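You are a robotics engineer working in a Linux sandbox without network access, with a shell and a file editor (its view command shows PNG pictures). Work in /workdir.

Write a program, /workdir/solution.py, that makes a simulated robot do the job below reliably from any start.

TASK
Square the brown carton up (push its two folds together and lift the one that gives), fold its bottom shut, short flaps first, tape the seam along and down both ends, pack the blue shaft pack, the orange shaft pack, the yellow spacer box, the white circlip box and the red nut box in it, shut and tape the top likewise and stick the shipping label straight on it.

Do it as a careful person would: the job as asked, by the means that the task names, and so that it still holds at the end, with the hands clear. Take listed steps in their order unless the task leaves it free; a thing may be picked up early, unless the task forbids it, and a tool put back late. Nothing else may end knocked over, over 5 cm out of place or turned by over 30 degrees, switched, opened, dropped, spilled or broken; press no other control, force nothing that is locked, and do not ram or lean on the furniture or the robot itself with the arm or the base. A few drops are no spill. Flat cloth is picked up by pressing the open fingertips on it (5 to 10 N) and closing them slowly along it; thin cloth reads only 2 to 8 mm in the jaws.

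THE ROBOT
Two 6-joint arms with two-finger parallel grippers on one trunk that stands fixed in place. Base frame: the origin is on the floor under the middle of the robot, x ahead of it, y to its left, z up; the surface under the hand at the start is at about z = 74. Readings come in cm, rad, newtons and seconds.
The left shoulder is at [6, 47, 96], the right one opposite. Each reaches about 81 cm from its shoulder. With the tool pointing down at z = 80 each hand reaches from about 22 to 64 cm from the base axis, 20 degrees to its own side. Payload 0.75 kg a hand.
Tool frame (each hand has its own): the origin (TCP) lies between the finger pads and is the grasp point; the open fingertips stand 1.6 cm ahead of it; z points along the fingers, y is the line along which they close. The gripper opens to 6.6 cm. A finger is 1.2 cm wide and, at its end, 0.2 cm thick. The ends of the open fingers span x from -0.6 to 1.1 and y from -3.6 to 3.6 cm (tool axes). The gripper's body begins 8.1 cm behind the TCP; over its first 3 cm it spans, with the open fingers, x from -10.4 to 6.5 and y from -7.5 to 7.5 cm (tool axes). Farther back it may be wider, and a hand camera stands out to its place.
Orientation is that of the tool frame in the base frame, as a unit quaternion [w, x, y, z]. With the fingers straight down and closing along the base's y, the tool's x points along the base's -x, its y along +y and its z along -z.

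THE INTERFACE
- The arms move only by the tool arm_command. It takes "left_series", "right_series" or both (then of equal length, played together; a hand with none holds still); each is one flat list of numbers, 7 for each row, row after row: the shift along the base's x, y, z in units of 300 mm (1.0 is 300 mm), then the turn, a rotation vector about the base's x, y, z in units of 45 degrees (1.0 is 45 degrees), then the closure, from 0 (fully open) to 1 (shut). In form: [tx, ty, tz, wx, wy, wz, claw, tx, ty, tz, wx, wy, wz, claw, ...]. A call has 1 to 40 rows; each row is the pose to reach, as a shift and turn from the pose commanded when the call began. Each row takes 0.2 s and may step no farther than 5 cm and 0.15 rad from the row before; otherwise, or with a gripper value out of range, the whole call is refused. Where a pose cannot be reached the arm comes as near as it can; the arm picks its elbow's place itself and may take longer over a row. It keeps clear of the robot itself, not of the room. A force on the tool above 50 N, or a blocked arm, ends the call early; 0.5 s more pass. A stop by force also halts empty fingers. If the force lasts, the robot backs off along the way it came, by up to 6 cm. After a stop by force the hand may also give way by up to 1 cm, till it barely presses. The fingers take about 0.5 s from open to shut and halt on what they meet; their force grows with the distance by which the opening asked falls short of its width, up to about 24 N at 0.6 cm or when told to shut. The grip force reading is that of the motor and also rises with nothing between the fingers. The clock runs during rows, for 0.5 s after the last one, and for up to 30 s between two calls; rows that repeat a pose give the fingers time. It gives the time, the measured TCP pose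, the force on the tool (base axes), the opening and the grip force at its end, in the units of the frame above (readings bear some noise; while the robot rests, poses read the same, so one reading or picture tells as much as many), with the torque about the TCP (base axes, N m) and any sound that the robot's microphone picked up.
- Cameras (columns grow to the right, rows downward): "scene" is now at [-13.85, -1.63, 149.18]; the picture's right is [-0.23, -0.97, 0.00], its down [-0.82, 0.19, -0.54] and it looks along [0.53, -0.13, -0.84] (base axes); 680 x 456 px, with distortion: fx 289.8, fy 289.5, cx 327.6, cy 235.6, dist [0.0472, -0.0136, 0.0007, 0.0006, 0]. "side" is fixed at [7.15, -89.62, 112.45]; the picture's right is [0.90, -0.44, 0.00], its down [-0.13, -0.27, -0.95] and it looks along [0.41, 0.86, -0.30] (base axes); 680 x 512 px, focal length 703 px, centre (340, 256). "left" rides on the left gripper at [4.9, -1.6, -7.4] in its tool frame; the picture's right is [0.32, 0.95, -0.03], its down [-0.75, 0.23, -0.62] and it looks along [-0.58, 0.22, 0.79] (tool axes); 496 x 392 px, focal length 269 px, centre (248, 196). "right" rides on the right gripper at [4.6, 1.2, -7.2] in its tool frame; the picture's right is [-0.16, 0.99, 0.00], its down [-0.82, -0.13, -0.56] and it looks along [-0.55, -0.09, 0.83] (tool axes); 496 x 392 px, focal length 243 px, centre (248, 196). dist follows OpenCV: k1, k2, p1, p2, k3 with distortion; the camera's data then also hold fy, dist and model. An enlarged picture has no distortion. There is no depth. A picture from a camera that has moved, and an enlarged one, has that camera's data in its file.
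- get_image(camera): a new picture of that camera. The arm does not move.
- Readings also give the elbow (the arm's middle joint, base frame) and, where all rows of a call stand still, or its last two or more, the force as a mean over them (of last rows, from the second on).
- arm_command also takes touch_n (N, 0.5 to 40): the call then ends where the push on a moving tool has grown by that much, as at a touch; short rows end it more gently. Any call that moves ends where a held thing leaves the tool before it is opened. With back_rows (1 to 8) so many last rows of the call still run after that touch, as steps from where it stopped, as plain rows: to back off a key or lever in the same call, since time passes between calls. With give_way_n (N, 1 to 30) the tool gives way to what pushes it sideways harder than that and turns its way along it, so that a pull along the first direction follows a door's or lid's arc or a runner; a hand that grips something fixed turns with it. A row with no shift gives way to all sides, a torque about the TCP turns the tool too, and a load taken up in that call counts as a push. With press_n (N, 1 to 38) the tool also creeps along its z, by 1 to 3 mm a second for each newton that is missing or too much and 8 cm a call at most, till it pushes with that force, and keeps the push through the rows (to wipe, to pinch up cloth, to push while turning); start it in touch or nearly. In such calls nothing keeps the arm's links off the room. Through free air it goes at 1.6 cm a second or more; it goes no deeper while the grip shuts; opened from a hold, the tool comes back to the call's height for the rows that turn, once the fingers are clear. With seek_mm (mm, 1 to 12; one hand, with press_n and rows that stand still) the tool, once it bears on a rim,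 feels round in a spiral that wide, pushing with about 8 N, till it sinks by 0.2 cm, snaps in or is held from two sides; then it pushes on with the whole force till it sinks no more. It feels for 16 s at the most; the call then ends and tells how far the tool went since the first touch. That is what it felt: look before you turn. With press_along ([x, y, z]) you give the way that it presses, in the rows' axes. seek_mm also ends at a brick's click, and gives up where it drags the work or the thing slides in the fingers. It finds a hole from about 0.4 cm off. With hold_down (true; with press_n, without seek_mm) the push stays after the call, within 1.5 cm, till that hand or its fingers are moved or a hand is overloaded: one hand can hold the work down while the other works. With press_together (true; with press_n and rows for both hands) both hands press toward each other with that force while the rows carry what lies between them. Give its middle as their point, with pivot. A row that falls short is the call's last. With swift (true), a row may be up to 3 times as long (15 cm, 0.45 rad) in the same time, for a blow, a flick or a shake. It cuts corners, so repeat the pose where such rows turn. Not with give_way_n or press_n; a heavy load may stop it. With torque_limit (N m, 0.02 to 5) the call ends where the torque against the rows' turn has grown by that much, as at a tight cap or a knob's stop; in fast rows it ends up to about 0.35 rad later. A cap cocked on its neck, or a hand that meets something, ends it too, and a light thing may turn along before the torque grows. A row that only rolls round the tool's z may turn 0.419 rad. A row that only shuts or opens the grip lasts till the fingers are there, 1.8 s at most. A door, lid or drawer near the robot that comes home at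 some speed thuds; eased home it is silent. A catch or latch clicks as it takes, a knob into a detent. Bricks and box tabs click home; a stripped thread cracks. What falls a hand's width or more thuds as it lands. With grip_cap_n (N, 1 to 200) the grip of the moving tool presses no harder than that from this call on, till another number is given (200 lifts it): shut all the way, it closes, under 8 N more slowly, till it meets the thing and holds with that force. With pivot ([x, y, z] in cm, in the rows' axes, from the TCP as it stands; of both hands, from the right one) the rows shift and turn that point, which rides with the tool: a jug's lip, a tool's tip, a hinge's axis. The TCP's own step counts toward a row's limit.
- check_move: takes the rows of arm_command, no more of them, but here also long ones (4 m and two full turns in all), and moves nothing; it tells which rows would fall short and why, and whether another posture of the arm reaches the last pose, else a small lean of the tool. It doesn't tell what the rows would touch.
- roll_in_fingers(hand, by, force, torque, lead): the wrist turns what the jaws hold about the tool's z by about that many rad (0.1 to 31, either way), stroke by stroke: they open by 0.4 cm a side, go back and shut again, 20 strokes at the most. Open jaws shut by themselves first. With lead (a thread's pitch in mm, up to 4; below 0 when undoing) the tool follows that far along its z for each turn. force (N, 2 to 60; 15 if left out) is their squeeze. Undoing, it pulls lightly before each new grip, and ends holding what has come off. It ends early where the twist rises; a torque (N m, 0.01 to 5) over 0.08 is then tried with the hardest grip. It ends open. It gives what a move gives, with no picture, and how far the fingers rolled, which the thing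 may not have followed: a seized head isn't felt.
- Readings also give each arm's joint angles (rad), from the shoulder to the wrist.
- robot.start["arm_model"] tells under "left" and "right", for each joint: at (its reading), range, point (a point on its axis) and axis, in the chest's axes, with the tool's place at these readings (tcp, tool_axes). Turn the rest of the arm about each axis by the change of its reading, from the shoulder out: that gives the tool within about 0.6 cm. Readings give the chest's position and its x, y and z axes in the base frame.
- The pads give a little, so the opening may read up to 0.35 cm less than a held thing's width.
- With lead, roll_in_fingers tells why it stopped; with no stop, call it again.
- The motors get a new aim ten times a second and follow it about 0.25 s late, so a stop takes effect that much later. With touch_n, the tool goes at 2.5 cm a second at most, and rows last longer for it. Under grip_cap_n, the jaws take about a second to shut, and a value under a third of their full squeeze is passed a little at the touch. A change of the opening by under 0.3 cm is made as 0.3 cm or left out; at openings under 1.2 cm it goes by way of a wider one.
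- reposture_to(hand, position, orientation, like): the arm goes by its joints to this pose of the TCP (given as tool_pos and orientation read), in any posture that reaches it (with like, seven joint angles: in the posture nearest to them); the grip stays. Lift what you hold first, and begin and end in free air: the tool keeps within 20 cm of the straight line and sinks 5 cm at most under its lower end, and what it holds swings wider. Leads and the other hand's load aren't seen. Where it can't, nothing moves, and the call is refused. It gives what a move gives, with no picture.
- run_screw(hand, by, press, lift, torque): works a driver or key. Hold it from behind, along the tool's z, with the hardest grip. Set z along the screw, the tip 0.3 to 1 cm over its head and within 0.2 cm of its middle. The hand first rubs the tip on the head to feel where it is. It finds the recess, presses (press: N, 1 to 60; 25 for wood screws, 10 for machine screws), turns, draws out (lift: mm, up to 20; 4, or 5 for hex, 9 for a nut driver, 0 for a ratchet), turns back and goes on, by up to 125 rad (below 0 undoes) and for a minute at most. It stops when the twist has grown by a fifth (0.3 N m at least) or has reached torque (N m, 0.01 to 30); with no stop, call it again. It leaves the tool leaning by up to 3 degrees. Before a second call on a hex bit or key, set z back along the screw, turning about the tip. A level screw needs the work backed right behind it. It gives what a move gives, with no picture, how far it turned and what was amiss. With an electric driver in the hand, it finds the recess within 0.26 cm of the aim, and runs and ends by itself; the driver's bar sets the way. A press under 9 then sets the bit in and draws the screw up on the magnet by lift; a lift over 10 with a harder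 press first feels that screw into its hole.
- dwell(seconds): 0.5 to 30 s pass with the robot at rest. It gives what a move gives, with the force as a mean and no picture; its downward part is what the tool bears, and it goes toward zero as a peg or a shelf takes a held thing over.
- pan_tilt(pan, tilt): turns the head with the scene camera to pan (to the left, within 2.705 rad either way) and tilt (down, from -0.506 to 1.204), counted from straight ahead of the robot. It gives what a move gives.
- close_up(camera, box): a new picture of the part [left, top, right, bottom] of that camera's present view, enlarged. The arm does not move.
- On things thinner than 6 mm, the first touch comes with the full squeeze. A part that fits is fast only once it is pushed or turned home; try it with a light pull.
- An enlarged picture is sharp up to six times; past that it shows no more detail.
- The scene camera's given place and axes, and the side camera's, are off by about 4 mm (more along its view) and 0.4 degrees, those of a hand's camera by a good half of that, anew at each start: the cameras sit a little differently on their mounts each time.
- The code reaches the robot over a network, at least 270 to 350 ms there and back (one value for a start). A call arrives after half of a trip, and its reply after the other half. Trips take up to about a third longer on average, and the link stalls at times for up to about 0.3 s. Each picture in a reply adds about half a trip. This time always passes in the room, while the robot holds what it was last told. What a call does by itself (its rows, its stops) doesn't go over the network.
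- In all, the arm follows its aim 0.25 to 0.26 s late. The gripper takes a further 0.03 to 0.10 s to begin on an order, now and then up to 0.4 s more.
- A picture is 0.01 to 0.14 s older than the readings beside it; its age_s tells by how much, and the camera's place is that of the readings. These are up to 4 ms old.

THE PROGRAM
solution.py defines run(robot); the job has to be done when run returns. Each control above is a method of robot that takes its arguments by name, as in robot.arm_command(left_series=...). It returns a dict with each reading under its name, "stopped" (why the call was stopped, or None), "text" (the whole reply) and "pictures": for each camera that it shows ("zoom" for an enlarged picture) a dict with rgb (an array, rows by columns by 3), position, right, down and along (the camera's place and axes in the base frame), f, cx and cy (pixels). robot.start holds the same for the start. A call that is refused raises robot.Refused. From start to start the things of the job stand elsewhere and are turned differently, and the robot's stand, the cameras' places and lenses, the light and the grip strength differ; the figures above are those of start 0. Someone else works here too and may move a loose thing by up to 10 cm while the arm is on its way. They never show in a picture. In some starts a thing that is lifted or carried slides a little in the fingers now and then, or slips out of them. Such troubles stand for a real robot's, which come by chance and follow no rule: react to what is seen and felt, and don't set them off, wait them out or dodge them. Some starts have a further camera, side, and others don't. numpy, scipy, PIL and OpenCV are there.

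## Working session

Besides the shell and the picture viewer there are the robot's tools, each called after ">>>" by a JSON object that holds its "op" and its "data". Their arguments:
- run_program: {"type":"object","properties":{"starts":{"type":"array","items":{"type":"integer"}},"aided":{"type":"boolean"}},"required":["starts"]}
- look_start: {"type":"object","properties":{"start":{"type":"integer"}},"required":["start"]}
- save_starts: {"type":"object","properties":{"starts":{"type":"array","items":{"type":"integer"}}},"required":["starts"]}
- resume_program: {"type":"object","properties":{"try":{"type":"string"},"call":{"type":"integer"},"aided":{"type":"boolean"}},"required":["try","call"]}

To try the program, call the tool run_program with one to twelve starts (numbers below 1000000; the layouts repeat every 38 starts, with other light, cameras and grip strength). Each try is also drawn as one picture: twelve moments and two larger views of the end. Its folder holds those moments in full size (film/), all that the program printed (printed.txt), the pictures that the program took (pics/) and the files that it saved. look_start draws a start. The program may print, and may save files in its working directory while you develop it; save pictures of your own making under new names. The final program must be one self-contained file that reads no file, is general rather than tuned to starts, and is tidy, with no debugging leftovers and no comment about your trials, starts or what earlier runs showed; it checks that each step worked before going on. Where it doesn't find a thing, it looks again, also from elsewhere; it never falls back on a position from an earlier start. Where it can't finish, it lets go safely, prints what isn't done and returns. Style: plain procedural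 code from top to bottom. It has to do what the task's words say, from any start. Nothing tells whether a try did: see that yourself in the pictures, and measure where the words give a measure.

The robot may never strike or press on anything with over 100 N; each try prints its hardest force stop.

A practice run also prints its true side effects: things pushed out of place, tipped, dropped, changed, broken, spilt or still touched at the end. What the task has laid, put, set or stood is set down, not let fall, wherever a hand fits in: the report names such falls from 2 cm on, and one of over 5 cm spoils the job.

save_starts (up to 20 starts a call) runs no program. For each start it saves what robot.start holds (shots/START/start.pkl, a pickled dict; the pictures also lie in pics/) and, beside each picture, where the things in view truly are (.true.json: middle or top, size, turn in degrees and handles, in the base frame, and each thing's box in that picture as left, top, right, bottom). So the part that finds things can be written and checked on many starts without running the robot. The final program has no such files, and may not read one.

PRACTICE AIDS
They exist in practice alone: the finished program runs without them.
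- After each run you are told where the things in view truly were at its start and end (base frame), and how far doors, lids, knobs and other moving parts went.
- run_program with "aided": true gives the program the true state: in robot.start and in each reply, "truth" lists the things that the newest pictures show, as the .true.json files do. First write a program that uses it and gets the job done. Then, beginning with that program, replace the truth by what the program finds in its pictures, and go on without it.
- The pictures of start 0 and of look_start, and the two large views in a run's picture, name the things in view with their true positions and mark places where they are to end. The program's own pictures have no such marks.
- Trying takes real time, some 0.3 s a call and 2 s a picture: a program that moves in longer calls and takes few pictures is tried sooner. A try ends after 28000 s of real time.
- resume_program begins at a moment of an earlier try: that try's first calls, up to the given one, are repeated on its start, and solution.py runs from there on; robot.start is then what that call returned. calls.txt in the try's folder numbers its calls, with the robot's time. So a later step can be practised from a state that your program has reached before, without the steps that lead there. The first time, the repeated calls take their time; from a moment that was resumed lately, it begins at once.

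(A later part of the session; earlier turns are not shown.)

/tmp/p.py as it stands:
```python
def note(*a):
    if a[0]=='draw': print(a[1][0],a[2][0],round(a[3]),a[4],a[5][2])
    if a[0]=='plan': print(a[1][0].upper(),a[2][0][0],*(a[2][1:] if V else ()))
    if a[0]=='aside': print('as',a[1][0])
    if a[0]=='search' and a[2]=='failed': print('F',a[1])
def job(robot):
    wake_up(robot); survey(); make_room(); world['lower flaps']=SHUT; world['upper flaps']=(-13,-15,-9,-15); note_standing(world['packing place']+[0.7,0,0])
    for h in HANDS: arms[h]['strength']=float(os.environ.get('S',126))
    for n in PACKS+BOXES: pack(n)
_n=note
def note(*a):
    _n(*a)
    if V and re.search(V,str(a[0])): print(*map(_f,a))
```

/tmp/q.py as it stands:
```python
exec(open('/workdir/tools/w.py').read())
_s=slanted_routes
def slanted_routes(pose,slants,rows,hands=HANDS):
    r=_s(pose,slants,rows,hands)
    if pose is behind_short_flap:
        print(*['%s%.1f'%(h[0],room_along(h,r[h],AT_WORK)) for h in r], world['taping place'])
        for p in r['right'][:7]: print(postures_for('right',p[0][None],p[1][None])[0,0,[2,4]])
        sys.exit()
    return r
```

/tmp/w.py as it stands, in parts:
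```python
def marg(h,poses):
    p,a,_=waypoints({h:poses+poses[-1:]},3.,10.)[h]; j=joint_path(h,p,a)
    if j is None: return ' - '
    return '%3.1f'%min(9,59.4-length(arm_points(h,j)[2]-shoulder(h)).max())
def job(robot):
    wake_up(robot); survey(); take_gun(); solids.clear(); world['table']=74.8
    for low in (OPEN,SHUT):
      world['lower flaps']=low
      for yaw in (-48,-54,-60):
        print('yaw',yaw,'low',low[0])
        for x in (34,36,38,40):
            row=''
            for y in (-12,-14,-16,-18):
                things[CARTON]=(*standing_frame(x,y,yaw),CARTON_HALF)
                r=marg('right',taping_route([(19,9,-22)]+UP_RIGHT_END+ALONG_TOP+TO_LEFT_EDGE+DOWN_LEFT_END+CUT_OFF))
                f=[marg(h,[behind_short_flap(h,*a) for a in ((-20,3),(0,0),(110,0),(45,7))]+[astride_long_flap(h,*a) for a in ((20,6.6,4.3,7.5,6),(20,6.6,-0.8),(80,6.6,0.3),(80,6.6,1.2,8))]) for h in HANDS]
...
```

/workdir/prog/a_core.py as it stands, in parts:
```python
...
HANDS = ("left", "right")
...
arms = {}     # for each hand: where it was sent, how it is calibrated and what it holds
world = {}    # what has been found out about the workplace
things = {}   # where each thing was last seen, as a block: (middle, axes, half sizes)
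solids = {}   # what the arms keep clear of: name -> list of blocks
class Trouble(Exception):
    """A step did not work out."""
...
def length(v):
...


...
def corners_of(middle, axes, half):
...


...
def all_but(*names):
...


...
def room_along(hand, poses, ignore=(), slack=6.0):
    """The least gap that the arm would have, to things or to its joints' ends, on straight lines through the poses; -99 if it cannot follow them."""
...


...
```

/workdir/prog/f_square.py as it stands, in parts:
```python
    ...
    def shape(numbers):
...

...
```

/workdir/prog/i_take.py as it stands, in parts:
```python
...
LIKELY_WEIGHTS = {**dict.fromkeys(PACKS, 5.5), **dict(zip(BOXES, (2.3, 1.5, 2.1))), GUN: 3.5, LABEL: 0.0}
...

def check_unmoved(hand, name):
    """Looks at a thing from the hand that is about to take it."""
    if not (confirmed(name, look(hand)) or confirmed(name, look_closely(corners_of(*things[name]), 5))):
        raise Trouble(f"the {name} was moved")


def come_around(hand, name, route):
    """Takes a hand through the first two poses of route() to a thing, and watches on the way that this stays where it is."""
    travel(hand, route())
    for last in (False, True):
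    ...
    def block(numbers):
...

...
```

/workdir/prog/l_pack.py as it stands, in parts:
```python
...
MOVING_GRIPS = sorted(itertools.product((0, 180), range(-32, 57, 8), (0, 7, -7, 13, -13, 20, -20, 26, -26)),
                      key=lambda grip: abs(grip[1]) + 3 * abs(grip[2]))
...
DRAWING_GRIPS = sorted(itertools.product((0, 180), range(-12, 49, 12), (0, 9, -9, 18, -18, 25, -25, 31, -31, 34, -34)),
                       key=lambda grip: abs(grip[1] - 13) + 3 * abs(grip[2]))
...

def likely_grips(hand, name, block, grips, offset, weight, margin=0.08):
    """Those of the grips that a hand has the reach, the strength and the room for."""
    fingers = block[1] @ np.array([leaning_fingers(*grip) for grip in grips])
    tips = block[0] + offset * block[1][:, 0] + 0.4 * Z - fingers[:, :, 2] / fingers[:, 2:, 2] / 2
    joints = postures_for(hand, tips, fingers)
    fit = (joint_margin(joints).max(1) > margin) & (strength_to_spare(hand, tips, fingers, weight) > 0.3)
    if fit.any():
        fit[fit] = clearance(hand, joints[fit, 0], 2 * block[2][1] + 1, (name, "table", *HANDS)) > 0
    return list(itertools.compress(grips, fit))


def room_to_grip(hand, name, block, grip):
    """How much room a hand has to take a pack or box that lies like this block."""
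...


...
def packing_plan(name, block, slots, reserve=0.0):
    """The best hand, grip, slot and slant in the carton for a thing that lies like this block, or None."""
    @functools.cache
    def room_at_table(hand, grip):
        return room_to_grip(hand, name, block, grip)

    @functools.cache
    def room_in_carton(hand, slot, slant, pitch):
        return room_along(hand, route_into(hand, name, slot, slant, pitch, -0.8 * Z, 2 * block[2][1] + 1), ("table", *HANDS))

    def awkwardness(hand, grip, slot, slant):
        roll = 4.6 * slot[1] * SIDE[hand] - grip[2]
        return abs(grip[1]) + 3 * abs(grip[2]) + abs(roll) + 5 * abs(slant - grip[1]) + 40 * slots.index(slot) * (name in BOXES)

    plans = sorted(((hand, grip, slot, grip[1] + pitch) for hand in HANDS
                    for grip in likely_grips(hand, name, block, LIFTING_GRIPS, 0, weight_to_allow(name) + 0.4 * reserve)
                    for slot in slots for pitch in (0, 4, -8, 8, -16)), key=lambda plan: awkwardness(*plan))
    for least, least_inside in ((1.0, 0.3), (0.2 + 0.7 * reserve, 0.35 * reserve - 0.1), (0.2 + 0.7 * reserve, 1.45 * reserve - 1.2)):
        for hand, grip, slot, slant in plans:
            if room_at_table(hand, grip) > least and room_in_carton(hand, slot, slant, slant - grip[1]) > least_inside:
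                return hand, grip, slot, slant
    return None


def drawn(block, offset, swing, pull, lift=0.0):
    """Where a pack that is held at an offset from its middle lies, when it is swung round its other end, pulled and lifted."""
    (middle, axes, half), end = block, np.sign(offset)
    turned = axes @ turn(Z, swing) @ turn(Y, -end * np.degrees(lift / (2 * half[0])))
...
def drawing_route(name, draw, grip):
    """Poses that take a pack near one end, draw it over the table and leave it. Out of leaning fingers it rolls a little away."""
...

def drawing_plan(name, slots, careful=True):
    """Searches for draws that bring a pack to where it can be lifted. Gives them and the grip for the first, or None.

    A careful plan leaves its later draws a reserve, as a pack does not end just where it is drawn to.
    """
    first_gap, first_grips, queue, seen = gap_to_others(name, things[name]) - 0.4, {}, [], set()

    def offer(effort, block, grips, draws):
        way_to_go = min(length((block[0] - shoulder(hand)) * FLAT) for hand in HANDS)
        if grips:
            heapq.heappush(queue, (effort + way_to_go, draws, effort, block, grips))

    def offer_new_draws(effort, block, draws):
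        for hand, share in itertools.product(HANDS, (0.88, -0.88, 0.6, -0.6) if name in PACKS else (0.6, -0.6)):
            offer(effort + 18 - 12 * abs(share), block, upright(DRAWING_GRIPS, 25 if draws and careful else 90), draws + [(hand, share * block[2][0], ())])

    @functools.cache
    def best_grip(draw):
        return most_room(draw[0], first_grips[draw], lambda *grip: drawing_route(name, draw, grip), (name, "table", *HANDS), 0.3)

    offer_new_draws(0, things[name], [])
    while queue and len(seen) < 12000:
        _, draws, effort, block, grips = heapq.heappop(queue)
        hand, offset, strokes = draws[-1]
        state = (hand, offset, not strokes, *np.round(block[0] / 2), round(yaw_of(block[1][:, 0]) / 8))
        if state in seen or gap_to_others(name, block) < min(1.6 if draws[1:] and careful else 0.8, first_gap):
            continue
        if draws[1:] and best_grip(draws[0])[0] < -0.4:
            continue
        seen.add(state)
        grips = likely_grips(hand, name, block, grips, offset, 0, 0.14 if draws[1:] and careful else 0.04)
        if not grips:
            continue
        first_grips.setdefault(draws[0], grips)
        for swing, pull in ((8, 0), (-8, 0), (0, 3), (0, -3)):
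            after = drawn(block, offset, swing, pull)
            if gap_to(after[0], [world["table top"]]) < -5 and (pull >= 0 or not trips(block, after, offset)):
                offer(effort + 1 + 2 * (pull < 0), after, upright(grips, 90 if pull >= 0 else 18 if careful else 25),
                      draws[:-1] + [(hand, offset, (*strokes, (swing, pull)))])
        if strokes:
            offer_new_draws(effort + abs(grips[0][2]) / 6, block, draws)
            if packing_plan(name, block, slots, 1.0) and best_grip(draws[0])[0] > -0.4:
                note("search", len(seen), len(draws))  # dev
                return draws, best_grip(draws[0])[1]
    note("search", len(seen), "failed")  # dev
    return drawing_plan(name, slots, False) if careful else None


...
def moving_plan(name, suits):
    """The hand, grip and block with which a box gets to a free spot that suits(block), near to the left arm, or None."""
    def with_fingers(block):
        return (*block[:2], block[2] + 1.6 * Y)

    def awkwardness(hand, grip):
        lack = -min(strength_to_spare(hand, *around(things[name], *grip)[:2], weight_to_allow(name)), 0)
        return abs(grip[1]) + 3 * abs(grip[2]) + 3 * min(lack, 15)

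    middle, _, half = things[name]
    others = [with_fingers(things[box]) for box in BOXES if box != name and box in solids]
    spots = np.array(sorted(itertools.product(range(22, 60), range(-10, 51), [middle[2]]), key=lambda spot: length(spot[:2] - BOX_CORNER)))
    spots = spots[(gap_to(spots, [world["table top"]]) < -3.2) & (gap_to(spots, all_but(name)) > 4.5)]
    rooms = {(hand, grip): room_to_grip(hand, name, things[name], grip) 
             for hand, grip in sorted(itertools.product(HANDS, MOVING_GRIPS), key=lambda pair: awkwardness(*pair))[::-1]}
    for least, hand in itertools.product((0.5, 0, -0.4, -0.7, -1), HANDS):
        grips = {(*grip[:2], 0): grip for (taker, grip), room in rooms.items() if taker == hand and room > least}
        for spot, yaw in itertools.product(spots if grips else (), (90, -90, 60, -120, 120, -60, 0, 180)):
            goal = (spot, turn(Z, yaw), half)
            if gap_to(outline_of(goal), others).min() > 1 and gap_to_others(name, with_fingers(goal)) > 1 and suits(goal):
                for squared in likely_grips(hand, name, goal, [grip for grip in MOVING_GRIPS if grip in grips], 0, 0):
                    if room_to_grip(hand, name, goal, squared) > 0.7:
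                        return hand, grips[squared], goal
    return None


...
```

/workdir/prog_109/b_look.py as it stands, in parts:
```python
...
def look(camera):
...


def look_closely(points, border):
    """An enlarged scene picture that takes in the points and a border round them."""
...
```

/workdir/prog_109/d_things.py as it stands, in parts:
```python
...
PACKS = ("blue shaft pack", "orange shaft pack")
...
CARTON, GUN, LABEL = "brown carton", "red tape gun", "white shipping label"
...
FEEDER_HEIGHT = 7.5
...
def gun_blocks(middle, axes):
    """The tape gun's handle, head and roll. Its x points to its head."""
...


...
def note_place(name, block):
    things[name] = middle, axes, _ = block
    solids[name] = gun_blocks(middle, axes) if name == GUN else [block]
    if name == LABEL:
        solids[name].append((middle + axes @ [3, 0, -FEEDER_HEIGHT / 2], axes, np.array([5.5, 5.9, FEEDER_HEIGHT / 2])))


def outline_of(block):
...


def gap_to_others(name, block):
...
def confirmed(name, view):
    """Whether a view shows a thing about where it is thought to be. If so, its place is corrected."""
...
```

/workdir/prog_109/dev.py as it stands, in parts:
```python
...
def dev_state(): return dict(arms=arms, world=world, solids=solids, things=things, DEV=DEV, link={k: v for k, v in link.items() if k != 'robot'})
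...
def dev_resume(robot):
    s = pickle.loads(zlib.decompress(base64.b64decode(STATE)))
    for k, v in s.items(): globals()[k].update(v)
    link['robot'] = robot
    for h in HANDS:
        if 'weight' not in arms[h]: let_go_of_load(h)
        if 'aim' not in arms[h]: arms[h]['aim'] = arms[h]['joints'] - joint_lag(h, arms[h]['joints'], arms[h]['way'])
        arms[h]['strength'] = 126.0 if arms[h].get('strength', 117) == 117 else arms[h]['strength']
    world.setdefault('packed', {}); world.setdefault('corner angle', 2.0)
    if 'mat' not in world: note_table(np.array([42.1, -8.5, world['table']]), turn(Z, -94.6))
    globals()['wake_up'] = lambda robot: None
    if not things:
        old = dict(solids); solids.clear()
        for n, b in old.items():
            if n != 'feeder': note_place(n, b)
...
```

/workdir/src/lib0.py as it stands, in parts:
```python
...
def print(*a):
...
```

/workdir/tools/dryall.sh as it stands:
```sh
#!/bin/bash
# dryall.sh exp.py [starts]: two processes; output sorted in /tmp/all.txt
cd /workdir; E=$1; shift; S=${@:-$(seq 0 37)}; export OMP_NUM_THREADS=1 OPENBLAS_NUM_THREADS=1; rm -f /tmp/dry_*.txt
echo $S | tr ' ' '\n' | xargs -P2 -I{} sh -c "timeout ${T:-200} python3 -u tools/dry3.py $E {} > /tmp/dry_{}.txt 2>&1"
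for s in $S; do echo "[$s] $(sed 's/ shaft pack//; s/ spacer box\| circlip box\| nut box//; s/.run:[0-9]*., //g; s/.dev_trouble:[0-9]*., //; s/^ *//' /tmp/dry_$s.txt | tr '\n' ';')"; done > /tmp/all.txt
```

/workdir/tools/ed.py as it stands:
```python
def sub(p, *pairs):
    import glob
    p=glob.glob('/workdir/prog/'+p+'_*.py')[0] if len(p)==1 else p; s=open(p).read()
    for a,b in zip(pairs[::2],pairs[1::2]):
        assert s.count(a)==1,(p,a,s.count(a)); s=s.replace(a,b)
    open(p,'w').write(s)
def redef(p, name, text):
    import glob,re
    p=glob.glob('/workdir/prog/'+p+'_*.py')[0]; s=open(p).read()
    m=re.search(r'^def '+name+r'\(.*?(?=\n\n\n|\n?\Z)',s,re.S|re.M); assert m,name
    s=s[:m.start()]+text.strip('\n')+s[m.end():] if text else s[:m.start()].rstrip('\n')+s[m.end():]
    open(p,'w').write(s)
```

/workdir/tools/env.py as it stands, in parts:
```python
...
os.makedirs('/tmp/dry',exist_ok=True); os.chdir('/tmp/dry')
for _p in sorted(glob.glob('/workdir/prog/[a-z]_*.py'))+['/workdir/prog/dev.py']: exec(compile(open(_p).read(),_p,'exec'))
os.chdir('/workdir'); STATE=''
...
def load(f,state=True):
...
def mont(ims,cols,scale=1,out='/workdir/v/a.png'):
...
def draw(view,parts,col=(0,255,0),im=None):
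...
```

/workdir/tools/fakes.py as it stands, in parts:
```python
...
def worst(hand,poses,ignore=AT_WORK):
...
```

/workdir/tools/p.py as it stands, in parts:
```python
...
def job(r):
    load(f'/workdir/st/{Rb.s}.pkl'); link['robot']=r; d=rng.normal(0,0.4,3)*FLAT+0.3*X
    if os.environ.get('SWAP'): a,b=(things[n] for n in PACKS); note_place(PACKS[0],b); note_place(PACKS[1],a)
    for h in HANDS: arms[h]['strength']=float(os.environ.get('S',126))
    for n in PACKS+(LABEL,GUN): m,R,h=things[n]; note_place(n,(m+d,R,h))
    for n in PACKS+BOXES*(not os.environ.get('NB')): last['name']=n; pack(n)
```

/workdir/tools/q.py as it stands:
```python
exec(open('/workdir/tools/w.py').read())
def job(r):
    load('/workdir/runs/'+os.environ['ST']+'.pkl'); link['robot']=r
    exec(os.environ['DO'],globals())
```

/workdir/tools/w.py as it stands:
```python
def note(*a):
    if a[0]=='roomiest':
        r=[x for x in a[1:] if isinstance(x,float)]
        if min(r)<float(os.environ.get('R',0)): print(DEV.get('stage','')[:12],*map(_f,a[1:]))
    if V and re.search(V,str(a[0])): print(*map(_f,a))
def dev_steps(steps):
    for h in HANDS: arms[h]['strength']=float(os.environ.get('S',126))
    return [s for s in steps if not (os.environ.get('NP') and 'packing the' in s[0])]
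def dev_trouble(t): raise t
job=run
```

```bash
cd /workdir && python3 - <<'E'
exec(open('/workdir/tools/ed.py').read())
redef('a','gap_to','''def gaps_to(points, blocks):
    """For each block, how far each of the points is from it; below zero inside."""
    middles, axes, halves = (np.array(part, float) for part in zip(*blocks))
    beyond = np.abs(np.swapaxes(axes, 1, 2) @ (np.reshape(points, (-1, 3)).T - middles[..., None])) - halves[..., None]
    return np.sqrt((np.maximum(beyond, 0) ** 2).sum(1)) + np.minimum(beyond.max(1), 0)


def gap_to(points, blocks):
    """How far each point is from the nearest of the blocks."""
    return gaps_to(points, blocks).min(0).reshape(np.shape(points)[:-1]) if blocks else np.full(np.shape(points)[:-1], np.inf)
''')
sub('l','''    first_gap, first_grips, queue, seen = gap_to_others(name, things[name]) - 0.4, {}, [], set()

    def offer(''','''    def gaps(block):
        return gaps_to(outline_of(block), all_but(name)).min(1)

    def offer(''',
'''    offer_new_draws(0, things[name], [])
''','''    first_gaps, first_grips, queue, seen = gaps(things[name]) - 0.4, {}, [], set()
    offer_new_draws(0, things[name], [])
''',
'gap_to_others(name, block) < min(1.6 if draws[1:] and careful else 0.8, first_gap):','(gaps(block) < np.minimum(1.6 if draws[1:] and careful else 0.8, first_gaps)).any():',
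'''    rooms = {(hand, grip): room_to_grip(hand, name, things[name], grip) 
             for hand, grip in sorted(itertools.product(HANDS, MOVING_GRIPS), key=lambda pair: awkwardness(*pair))[::-1]}
''','''    rooms = {hand: {grip: room_to_grip(hand, name, things[name], grip) for grip in sorted(MOVING_GRIPS, key=functools.partial(awkwardness, hand))}
             for hand in HANDS}
''',
'''        grips = {(*grip[:2], 0): grip for (taker, grip), room in rooms.items() if taker == hand and room > least}
''','''        grips = {}
        for grip in (grip for grip, room in rooms[hand].items() if room > least):
            grips.setdefault((*grip[:2], 0), grip)
''',
'[grip for grip in MOVING_GRIPS if grip in grips], 0, 0)','list(grips), 0, 0)')
sub('d','''    if name == LABEL:
        solids[name].append((middle + axes @ [3, 0, -FEEDER_HEIGHT / 2], axes, np.array([5.5, 5.9, FEEDER_HEIGHT / 2])))
''','''    if name == LABEL:
        feeder = (middle + axes @ [3, 0, -FEEDER_HEIGHT / 2], axes, np.array([5.5, 5.9, FEEDER_HEIGHT / 2]))
        solids[name] = [(middle - 1.4 * Z, axes, half + 1.4 * Z), feeder]
''','things[name] = middle, axes, _ = block','things[name] = middle, axes, half = block')
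redef('i','check_unmoved','''def check_unmoved(hand, name):
    """Looks at a thing from the hand that is about to take it. Where two sightings differ by little, their mean is taken."""
    before = things[name][0]
    if not (confirmed(name, look(hand)) or confirmed(name, look_closely(corners_of(*things[name]), 5))):
        raise Trouble(f"the {name} was moved")
    middle, axes, half = things[name]
    if length(middle - before) < 0.9:
        note_place(name, ((middle + before) / 2, axes, half))
''')
s=open('prog/dev.py').read()
s=s.replace("        arms[h]['strength'] = 126.0 if arms[h].get('strength', 117) == 117 else arms[h]['strength']\n","").replace("world.setdefault('packed', {});","world.setdefault('packed', {}); world.setdefault('weights', dict(LIKELY_WEIGHTS));")
open('prog/dev.py','w').write(s)
E
cat tools/env.py; grep -n "Balls\|HAND_BALLS" prog/*.py | cut -c1-150
```

```text
# exec this: program namespace for offline work
import os,sys,glob
os.makedirs('/tmp/dry',exist_ok=True); os.chdir('/tmp/dry')
for _p in sorted(glob.glob('/workdir/prog/[a-z]_*.py'))+['/workdir/prog/dev.py']: exec(compile(open(_p).read(),_p,'exec'))
os.chdir('/workdir'); STATE=''
def note(*a): print(*map(_f,a))
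def dev_view(*a,**k): pass
def load(f,state=True):
    d=pickle.load(open(f,'rb'))
    if 'view' in d: d['view']['rgb']=cv2.imdecode(d['view']['rgb'],1)
    if state:
        for k in ('arms','world','solids','things','DEV','link'): globals()[k].clear(); globals()[k].update(d.get(k,{}))
    return d
def mont(ims,cols,scale=1,out='/workdir/v/a.png'):
    ims=[cv2.resize(i,None,fx=scale,fy=scale,interpolation=cv2.INTER_AREA if scale<1 else cv2.INTER_LINEAR) for i in ims]; h=max(i.shape[0] for i in ims); w=max(i.shape[1] for i in ims)
    M=np.zeros((h*((len(ims)-1)//cols+1),w*cols,3),np.uint8)
    for k,i in enumerate(ims): M[k//cols*h:k//cols*h+i.shape[0],k%cols*w:k%cols*w+i.shape[1]]=i if i.ndim==3 else i[...,None]
    cv2.imwrite(out,M[...,::-1])
def draw(view,parts,col=(0,255,0),im=None):
    im=view['rgb'].copy() if im is None else im
    cv2.drawContours(im,cv2.findContours(silhouette(view,parts),cv2.RETR_LIST,cv2.CHAIN_APPROX_NONE)[0],-1,col,1); return im
prog/a_core.py:115:# Balls (x, y, z from the fingertips, radius) that fill a finger and the rest of the left hand.
prog/a_core.py:117:HAND_BALLS = np.array([[x, y, -11.0, 1.35] for x in (-2.2, 1.8) for y in (-6.2, -4.1, -1.6, 1.6, 4.1, 6.2)] + [[-0.2, y, -11.0, 1.3
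prog/a_core.py:179:    balls = np.vstack([FINGER_BALLS, FINGER_BALLS * [1, -1, 1, 1], HAND_BALLS * [1, SIDE[hand], 1, 1]] + [arms[hand]["load"]] * loa
```

```bash
cd /workdir && python3 - <<'E'
s=open('tools/env.py').read()
s=s.replace("globals()[k].update(d.get(k,{}))\n","globals()[k].update(d.get(k,{}))\n        world.setdefault('weights',dict(LIKELY_WEIGHTS))\n        if len(solids.get(LABEL,()))==2: note_place(LABEL,things[LABEL])\n")
open('tools/env.py','w').write(s)
for f in ('tools/w.py','tools/p.py'):
    s=open(f).read().replace("for h in HANDS: arms[h]['strength']=float(os.environ.get('S',126))","for n in PACKS: world['weights'][n]=float(os.environ.get('S',5.5))"); open(f,'w').write(s)
E
export V='draw|search|aside|plan|expected|rake'
ST=109_start11/state_179 DO='
for h in HANDS: park(h)
n=BOXES[2]
r=sorted(((room_to_grip("left",n,things[n],g),g) for g in MOVING_GRIPS),reverse=True)[:6]
for a,g in r: print(round(a,2),g,worst("left",route_around(things[n],g),(n,"table",*HANDS)))
make_room()' timeout 500 python3 tools/dry3.py tools/q.py 11
ST=109_start44/state_446 DO='for h in HANDS: park(h)
pack(PACKS[1])' timeout 500 python3 tools/dry3.py tools/q.py 6
ST=109_start44/state_496 DO='note_place(BOXES[0],as_block(BOXES[0],[59.07,31.64,-135.2,0.96,0])); pack(BOXES[0])' timeout 500 python3 tools/dry3.py tools/q.py 6
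ST=109_start27/state_138 DO='make_room()' timeout 500 python3 tools/dry3.py tools/q.py 27
```

```text
-0.17 (0, 32, -7) ('-0.2 at 4/8', 'white shipping label', 22, -0.2)
-0.23 (0, 32, 0) ('0.3 at 4/8', 'white shipping label', 3, 0.3)
-0.53 (0, 40, 7) ('-0.4 at 5/8', 'white shipping label', 3, -0.4)
-0.61 (0, 40, 26) ('-0.8 at 6/8', 'orange shaft pack', 6, -0.8)
-0.64 (0, 40, 20) ('-0.4 at 6/8', 'white shipping label', 3, -0.4)
-0.69 (0, 40, 13) ('-0.5 at 5/8', 'white shipping label', 3, -0.5)
aside red nut box left (0 32 0) [65.97 11.66 75.56] [43.   35.   75.56] 60.00
11 ok 44 195 1.4
search 13 1
search 184 3
draw orange shaft pack left -10.82 ppp (180 0 18)
expected [59.01 15.85 75.18] -9.59
search 11 1
search 11 1
draw orange shaft pack left -10.82 pppppppppR (180 12 18)
expected [32.79 22.02 75.18] -17.59
plan orange shaft pack (left (0 16 -13) (0 -2.50 -4.50) 16)
6 ok 111 490 2.4
search 4 failed
search 4 failed
rake yellow spacer box None
6 TROUBLE the yellow spacer box is out of reach ['job:4', '<module>:1', 'pack:364', 'rake_nearer:48', 'rake_nearer:249']
aside red nut box left (0 0 0) [32.18  7.42 75.48] [29.   32.   75.48] 90.00
aside yellow spacer box left (0 0 0) [46.88 10.3  75.46] [28.   23.   75.46] 90.00
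27 ok 74 170 1.3
```

```bash
cd /workdir && sed -i 's/\*around(things\[name\], \*grip)\[:2\], weight_to_allow(name)), 0)/*around(things[name], *grip)[:2], weight_to_allow(name) + 1.5), 0)/' prog/l_pack.py; export V='draw|search|aside|plan|expected|rake'
ST=109_start44/view_0444_conf_orangepack DO='
n=PACKS[1]
for h in HANDS: park(h)
r=drawing_route(n,("left",-10.82,((0,3),)*3),(180,0,18))
for k in range(len(r)): print(r[k][0],worst("left",r[k:k+1],(n,"table",*HANDS)))
snap()' timeout 500 python3 tools/dry3.py tools/q.py 6; python3 tools/j.py 109_start44 441 446 l; RAW=1 python3 tools/vw.py 109_start44 3 0.8 442 444 447
```

```text
[57.69 18.98 84.39] ('3.0 at 0/2', 'white shipping label', 4, 3.0)
[57.36 17.   78.21] ('0.7 at 0/2', 'white shipping label', 6, 0.7)
[57.18 15.93 74.88] ('0.1 at 0/2', 'white shipping label', 7, 0.1)
[57.17 15.89 74.73] ('0.3 at 0/2', 'white shipping label', 7, 0.3)
[57.18 15.88 75.95] ('0.3 at 0/2', 'white shipping label', 7, 0.3)
[54.22 16.38 75.95] ('1.5 at 0/2', 'yellow spacer box', 6, 1.5)
[51.26 16.88 75.95] ('1.2 at 0/2', 'yellow spacer box', 6, 1.2)
[48.3  17.38 75.95] ('0.7 at 0/2', 'brown carton', 13, 0.7)
[48.35 17.71 74.73] ('0.3 at 0/2', 'yellow spacer box', 6, 0.3)
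[48.37 17.81 75.01] ('0.5 at 0/2', 'yellow spacer box', 6, 0.5)
[48.66 19.54 80.43] ('1.5 at 0/2', 'brown carton', 13, 1.5)
6 ok 13 446 0.1
441 l [ 0.38  0.87  0.9  -2.78 -1.35  0.17] [-0.    0.   -0.01 -0.   -0.01 -0.  ] [-16.   7.  -1.] push [0. 0. 0.] E
443 l [ 0.41  0.96  0.92 -2.77 -1.22  0.17] [-0.   -0.    0.    0.01 -0.   -0.  ] [-2.  0.  4.] push [0. 0. 0.] E
445 l [ 0.43  1.04  0.9  -2.77 -1.17  0.17] [-0.01 -0.03 -0.02  0.   -0.01  0.02] [-17.  10.  17.] push [0. 0. 0.] E
446 l [ 0.43  1.04  0.9  -2.77 -1.17  0.17] [-0.01 -0.01 -0.03  0.   -0.01  0.01] [-9.  7. 13.] push [0. 0. 0.] E
```

View /workdir/v/a.png

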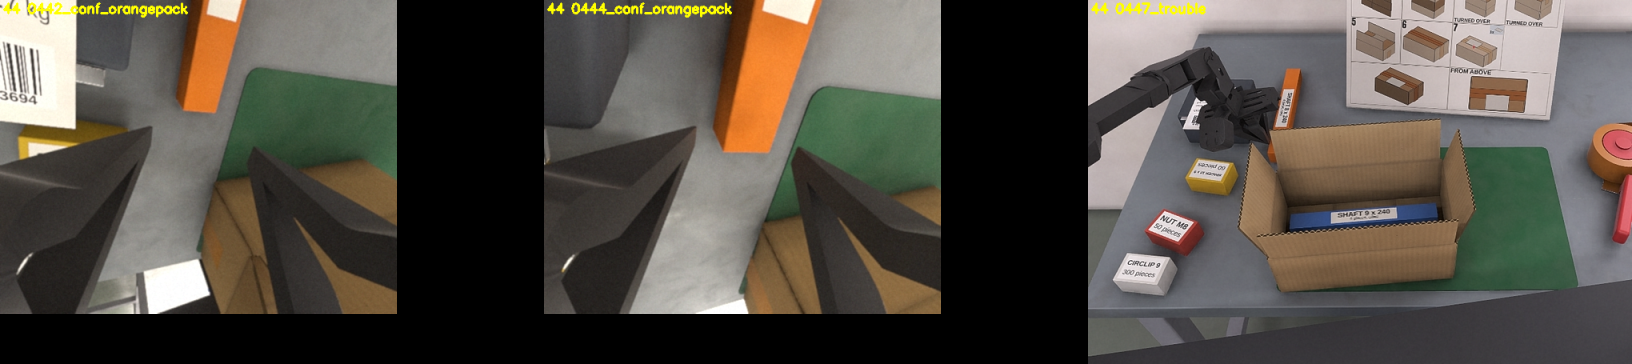

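```bash
cd /workdir && cat > /tmp/a.py <<'E'
exec(open('/workdir/tools/env.py').read())
ims=[]
for f in ('109_start44/view_0442_conf_orangepack','109_start50/view_0156_conf_yellowbox','109_start50/view_0693_conf_whitelabel'):
    d=load('/workdir/runs/'+f+'.pkl'); v=d['view']; m,R,h=things[LABEL]
    im=draw(v,[corners_of(*things[LABEL])]); im=draw(v,[corners_of(m+R@[3,0,0],R,[5.5,5.9,0])],(255,0,0),im); im=draw(v,[corners_of(m+R@[-3,0,0],R,[.5,5,0])],(255,255,0),im); ims.append(im)
mont(ims,3)
E
python3 /tmp/a.py
```

```text
(no output)
```

View /workdir/v/a.png

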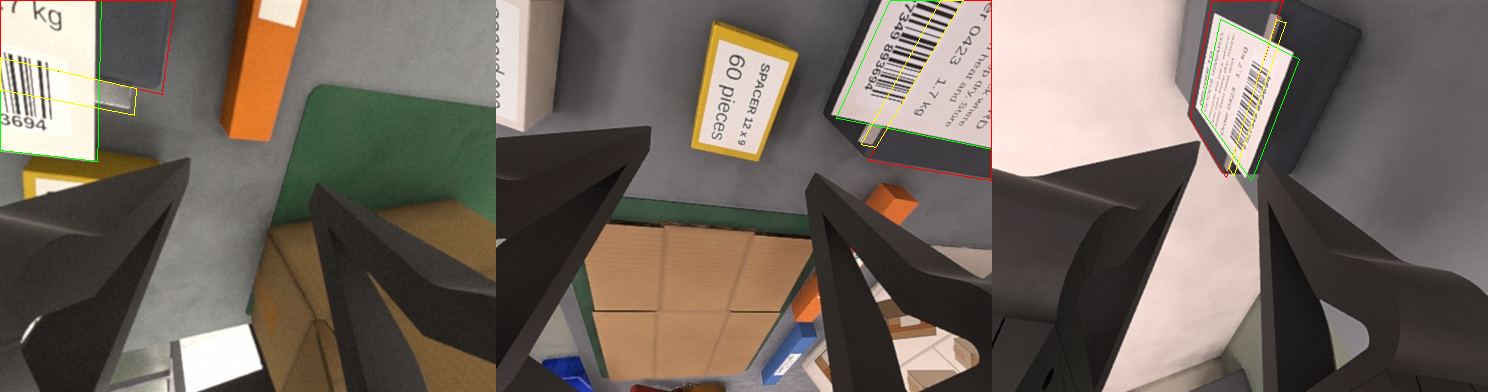

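```bash
cd /workdir && python3 - <<'E'
exec(open('/workdir/tools/ed.py').read())
redef('d','note_place','''def note_place(name, block):
    """Notes where a thing is. With the label go the space under its free end, the feeder and its peeling bar."""
    things[name] = middle, axes, half = block
    solids[name] = gun_blocks(middle, axes) if name == GUN else [block]
    if name == LABEL:
        parts = [(-1.4 * Z, half + 1.4 * Z), ([3, 0, -FEEDER_HEIGHT / 2], [5.5, 5.9, FEEDER_HEIGHT / 2]), ([-2.5, 0, -1], [1, 5.2, 1])]
        solids[name] = [(middle + axes @ centre, axes, np.array(size)) for centre, size in parts]
''')
E
sed -i 's/if len(solids.get(LABEL,()))==2: note_place/if len(solids.get(LABEL,()))>=2: note_place/' tools/env.py; unset V; (time T=250 tools/dryall.sh tools/w.py) 2>&1 | grep real; cat /tmp/all.txt | cut -c1-250
```

```text
real	4m22.745s
[0] 0 ok 1134 405 11.7;
[1] 1 ok 1191 421 13.3;
[2] standing it  left -0.29 (49 4);2 ok 1161 417 12.6;
[3] 3 ok 1164 419 12.3;
[4] 4 ok 1259 453 14.5;
[5] 5 ok 1188 423 12.2;
[6] 6 ok 1183 426 14.6;
[7] 7 ok 1151 408 14.5;
[8] 8 ok 1231 445 14.0;
[9] 9 ok 1227 435 12.2;
[10] squaring the 0.89 (36 40) -1.50 25 -99.00 0;squaring the 2.16 (20 20) -0.74 25 1.23 0;squaring the 1.96 (30 40) 1.89 25 -99.00 0;squaring the 1.75 (36 40) -0.35 25 -99.00 0;10 ok 1173 423 12.2;
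[11] 11 ok 1201 440 13.1;
[12] 12 ok 1137 411 11.8;
[13] 13 ok 1241 439 14.9;
[14] squaring the 3.58 (20 0) -0.31 25 2.00 6;squaring the 4.03 (20 0) -0.22 25 1.58 2;squaring the 4.76 (20 0) -0.18 25 2.80 2;14 ok 1165 415 11.4;
[15] 15 ok 1187 431 16.2;
[16] 16 ok 1127 405 11.8;
[17] 17 ok 1273 453 14.2;
[18] 18 ok 1202 436 15.3;
[19] squaring the -99.00 (20 0) 2.78 33 -99.00 0;squaring the 2.14 (30 40) 2.49 33 -1.32 0;19 ok 1199 429 11.9;
[20] 20 ok 1299 474 16.9;
[21] 21 ok 1181 409 11.5;
[22] 22 ok 1163 418 22.2;
[23] 23 ok 1190 421 12.3;
[24] squaring the 1.56 (25 40) -1.70 25 -99.00 0;24 ok 1248 453 12.3;
[25] 25 ok 1208 427 11.7;
[26] 26 TROUBLE the orange is out of reach ['pack:364', 'rake_nearer:48', 'rake_nearer:249'];
[27] 27 ok 1153 407 11.7;
[28] 28 ok 1192 429 13.4;
[29] 29 ok 1169 416 11.1;
[30] 30 ok 1154 413 11.5;
[31] 31 ok 1148 413 12.3;
[32] squaring the 5.64 (20 0) -0.32 25 1.97 4;32 ok 1225 445 13.0;
[33] 33 ok 1243 458 15.0;
[34] turning it o left -0.07 (0 17);34 ok 1187 420 12.0;
[35] 35 ok 1131 400 12.3;
[36] 36 ok 1178 419 13.4;
[37] squaring the 0.41 (36 40) 1.74 33 -99.00 0;squaring the 1.63 (30 20) 2.05 33 -0.23 2;squaring the 1.23 (36 40) 0.56 25 -99.00 0;squaring the 1.64 (25 0) 6.16 33 -0.12 8;standing it  right -0.26 (49 4);37 ok 1202 424 13.4;
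```

```bash
cd /workdir && V='draw|search|aside|plan|expected|rake' python3 tools/dry3.py tools/w.py 26 | tail -20; python3 -c "
import numpy as np,cv2; cv2.imwrite('/workdir/v/a.png',cv2.resize(np.load('/tmp/snap_26.npy'),None,fx=2,fy=2)[...,::-1])"; grep "draw \|rake\|aside\|TROUBLE\|expected" runs/105_start26/log.txt | cut -c1-150
```

```text
aside yellow spacer box left (0 0 0) [42.8  18.3  76.34] [38.   38.   76.34] 120.00
aside white circlip box left (0 0 26) [48.   26.4  76.34] [29.   20.   76.34] 0.00
search 17 1
search 17 1
draw blue shaft pack right 10.82 RRRppppRp (0 12 25)
expected [ 56.98 -29.83  75.8 ] -105.00
plan blue shaft pack (right (180 8 -7) (0 2.50 -4.50) 8)
search 26 failed
search 26 failed
rake orange shaft pack None
26 TROUBLE the orange shaft pack is out of reach ['run:60', 'dev_trouble:9', 'run:56', 'pack:364', 'rake_nearer:48', 'rake_nearer:249']
142 aside yellow spacer box left (0 -8 0) [43.22 18.2  76.16] [38.   38.   76.16] 120.00
377 aside white circlip box left (180 8 -26) [48.62 26.56 76.09] [43.   31.   76.09] 120.00
392 draw blue shaft pack right 10.82 RRRpppRpp (0 12 25)
403 expected [ 56.96 -29.91  75.61] -104.73
429 aside red nut box left (0 0 0) [33.33 30.14 76.17] [49.   38.   76.17] 120.00
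445 draw orange shaft pack left -10.82 L (0 12 9)
456 expected [66.21 15.31 75.61] 7.79
462 aside white circlip box left (0 0 0) [43.22 30.84 76.15] [30.   30.   76.15] 90.00
477 draw orange shaft pack left -7.38 ppR (0 12 -9)
491 expected [59.93 15.92 75.61] 0.06
495 aside white circlip box left (0 0 0) [29.98 30.12 76.13] [43.   31.   76.13] 120.00
511 draw orange shaft pack left -10.82 RpppppppppR (180 0 18)
524 expected [33.88 23.4  75.61] -16.34
```

View /workdir/v/a.png

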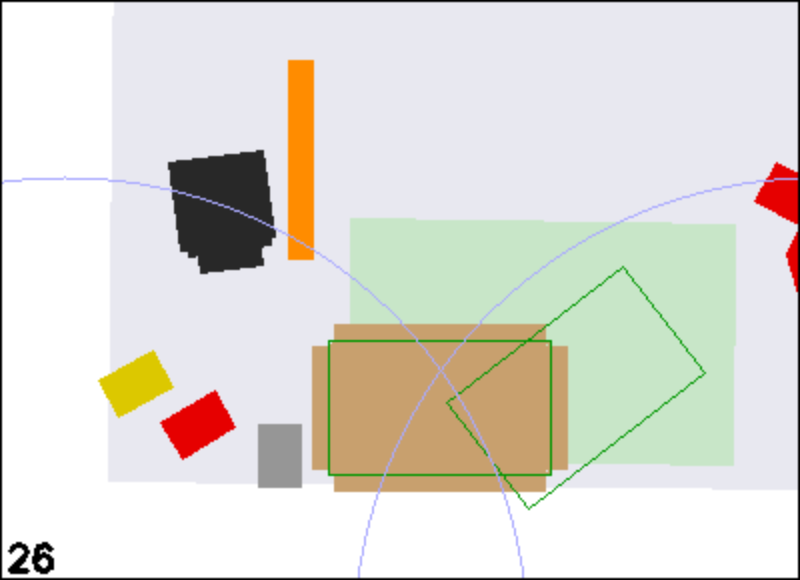

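```bash
cd /workdir && cat > /tmp/w3.py <<'E'
exec(open('/workdir/tools/w.py').read())
def rake_nearer(n):
    pickle.dump(dev_state(),open('/workdir/runs/dry26.pkl','wb'))
    for sh in (-0.88,-0.6,-0.94):
      for st in (((8,0),),((0,3),),((8,0),(0,3))):
        d=('left',sh*12.3,st); g=likely_grips('left',n,things[n],DRAWING_GRIPS,d[1],0,0.04)
        r=sorted(((room_along('left',drawing_route(n,d,x),(n,'table',*HANDS)),x) for x in DRAWING_GRIPS),reverse=True)[:2]
        print(sh,st,g[:5],[(round(a,2),x,worst('left',drawing_route(n,d,x),(n,'table',*HANDS))[1:3]) for a,x in r])
    sys.exit()
E
python3 tools/dry3.py /tmp/w3.py 26
```

```text
-0.88 ((8, 0),) [(0, 12, 18), (0, 48, -25), (0, 48, -31), (0, 48, -34)] [(np.float64(-0.52), (0, 12, 9), ('white shipping label', 2)), (np.float64(-0.93), (0, 24, 0), ('white shipping label', 3))]
-0.88 ((0, 3),) [(0, 12, 18), (0, 48, -25), (0, 48, -31), (0, 48, -34)] [(np.float64(-0.44), (0, 48, -34), ('white shipping label', 2)), (np.float64(-0.5), (0, 48, -31), ('white shipping label', 2))]
-0.88 ((8, 0), (0, 3)) [(0, 12, 18), (0, 48, -25), (0, 48, -31), (0, 48, -34)] [(np.float64(-0.74), (0, 12, 9), ('brown carton', 22)), (np.float64(-1.03), (0, 12, 0), ('white shipping label', 2))]
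-0.6 ((8, 0),) [] [(np.float64(-1.32), (0, 24, 9), ('white shipping label', 2)), (np.float64(-1.86), (0, 36, -9), ('white shipping label', 2))]
-0.6 ((0, 3),) [] [(np.float64(-1.14), (0, 24, 18), ('brown carton', 27)), (np.float64(-1.32), (0, 24, 9), ('white shipping label', 2))]
-0.6 ((8, 0), (0, 3)) [] [(np.float64(-1.32), (0, 24, 9), ('white shipping label', 2)), (np.float64(-1.98), (0, 24, 0), ('white shipping label', 2))]
-0.94 ((8, 0),) [(0, 12, 9), (0, 12, 18), (0, 48, -9), (0, 48, -18), (0, 48, -25)] [(np.float64(-0.71), (0, 36, -31), ('white shipping label', 2)), (np.float64(-0.74), (0, 12, 9), ('brown carton', 22))]
-0.94 ((0, 3),) [(0, 12, 9), (0, 12, 18), (0, 48, -9), (0, 48, -18), (0, 48, -25)] [(np.float64(-0.09), (0, 48, -34), ('brown carton', 14)), (np.float64(-0.5), (0, 48, -31), ('brown carton', 14))]
-0.94 ((8, 0), (0, 3)) [(0, 12, 9), (0, 12, 18), (0, 48, -9), (0, 48, -18), (0, 48, -25)] [(np.float64(-1.37), (0, 36, -34), ('brown carton', 20)), (np.float64(-1.45), (0, 12, 9), ('brown carton', 22))]
```

```bash
cd /workdir && python3 - <<'E'
exec(open('/workdir/tools/ed.py').read())
sub('l','def likely_grips(hand, name, block, grips, offset, weight, margin=0.08):','def likely_grips(hand, name, block, grips, offset, weight, margin=0.08, least=0.0):',
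'2 * block[2][1] + 1, (name, "table", *HANDS)) > 0\n','2 * block[2][1] + 1, (name, "table", *HANDS)) > least\n',
'def drawing_plan(name, slots, careful=True):','def search_draws(name, slots, careful, least):',
'best_grip(draws[0])[0] < -0.4:','best_grip(draws[0])[0] < least:',
'0.14 if draws[1:] and careful else 0.04)','0.14 if draws[1:] and careful else 0.04, 0 if draws[1:] else least + 0.4)',
'best_grip(draws[0])[0] > -0.4:','best_grip(draws[0])[0] > least:',
'''    return drawing_plan(name, slots, False) if careful else None
''','''    return None


def drawing_plan(name, slots):
    return search_draws(name, slots, True, -0.4) or search_draws(name, slots, False, -0.4) or search_draws(name, slots, False, -1.0)
''')
E
V='draw|search|aside|plan|expected|rake' python3 tools/dry3.py tools/w.py 26 | tail -22; for s in 0 1; do NB=1 T=200 SEED=$s SWAP=$([ $s = 1 ] && echo 1) tools/dryall.sh tools/p.py; grep -v ' ok ' /tmp/all.txt | cut -c1-300; grep -c ' ok ' /tmp/all.txt; done
```

```text
draw blue shaft pack right 10.82 RRRppppRp (0 12 25)
expected [ 56.98 -29.83  75.8 ] -105.00
plan blue shaft pack (right (180 8 -7) (0 2.50 -4.50) 8)
search 26 failed
search 26 failed
search 12 1
aside red nut box left (0 0 0) [32.9  30.2  76.34] [30.   34.   76.34] 120.00
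aside white circlip box left (0 0 -20) [29.   20.   76.34] [45.   31.   76.34] 60.00
search 12 failed
search 12 failed
search 60 3
draw orange shaft pack left -10.82 p (0 12 9)
expected [63.  17.5 75.8] 0.00
search 13 1
search 20 1
draw orange shaft pack left -10.82 pppppR (0 24 -31)
expected [48.12 19.21 75.8 ] -8.00
plan orange shaft pack (left (0 0 -13) (0 -2.50 -4.50) 8)
plan yellow spacer box (left (0 24 0) (8.80 0 -1.70) 28)
plan white circlip box (left (180 -8 0) (-8.20 0 -1.70) -8)
plan red nut box (left (0 8 0) (0.30 0 -1.70) 8)
26 ok 1246 459 14.5
38
38
```

```bash
cd /workdir && cat exp/go.py; python3 tools/build.py exp/go.py && rm -rf prog_110 && cp -r prog prog_110; df -h /workdir | tail -1
```

```text
def job(robot):
    DEV['allow']=DEV.get('troubles',0)+6
    whole(robot)
/dev/vda        252G   14G   68G  17% /
```

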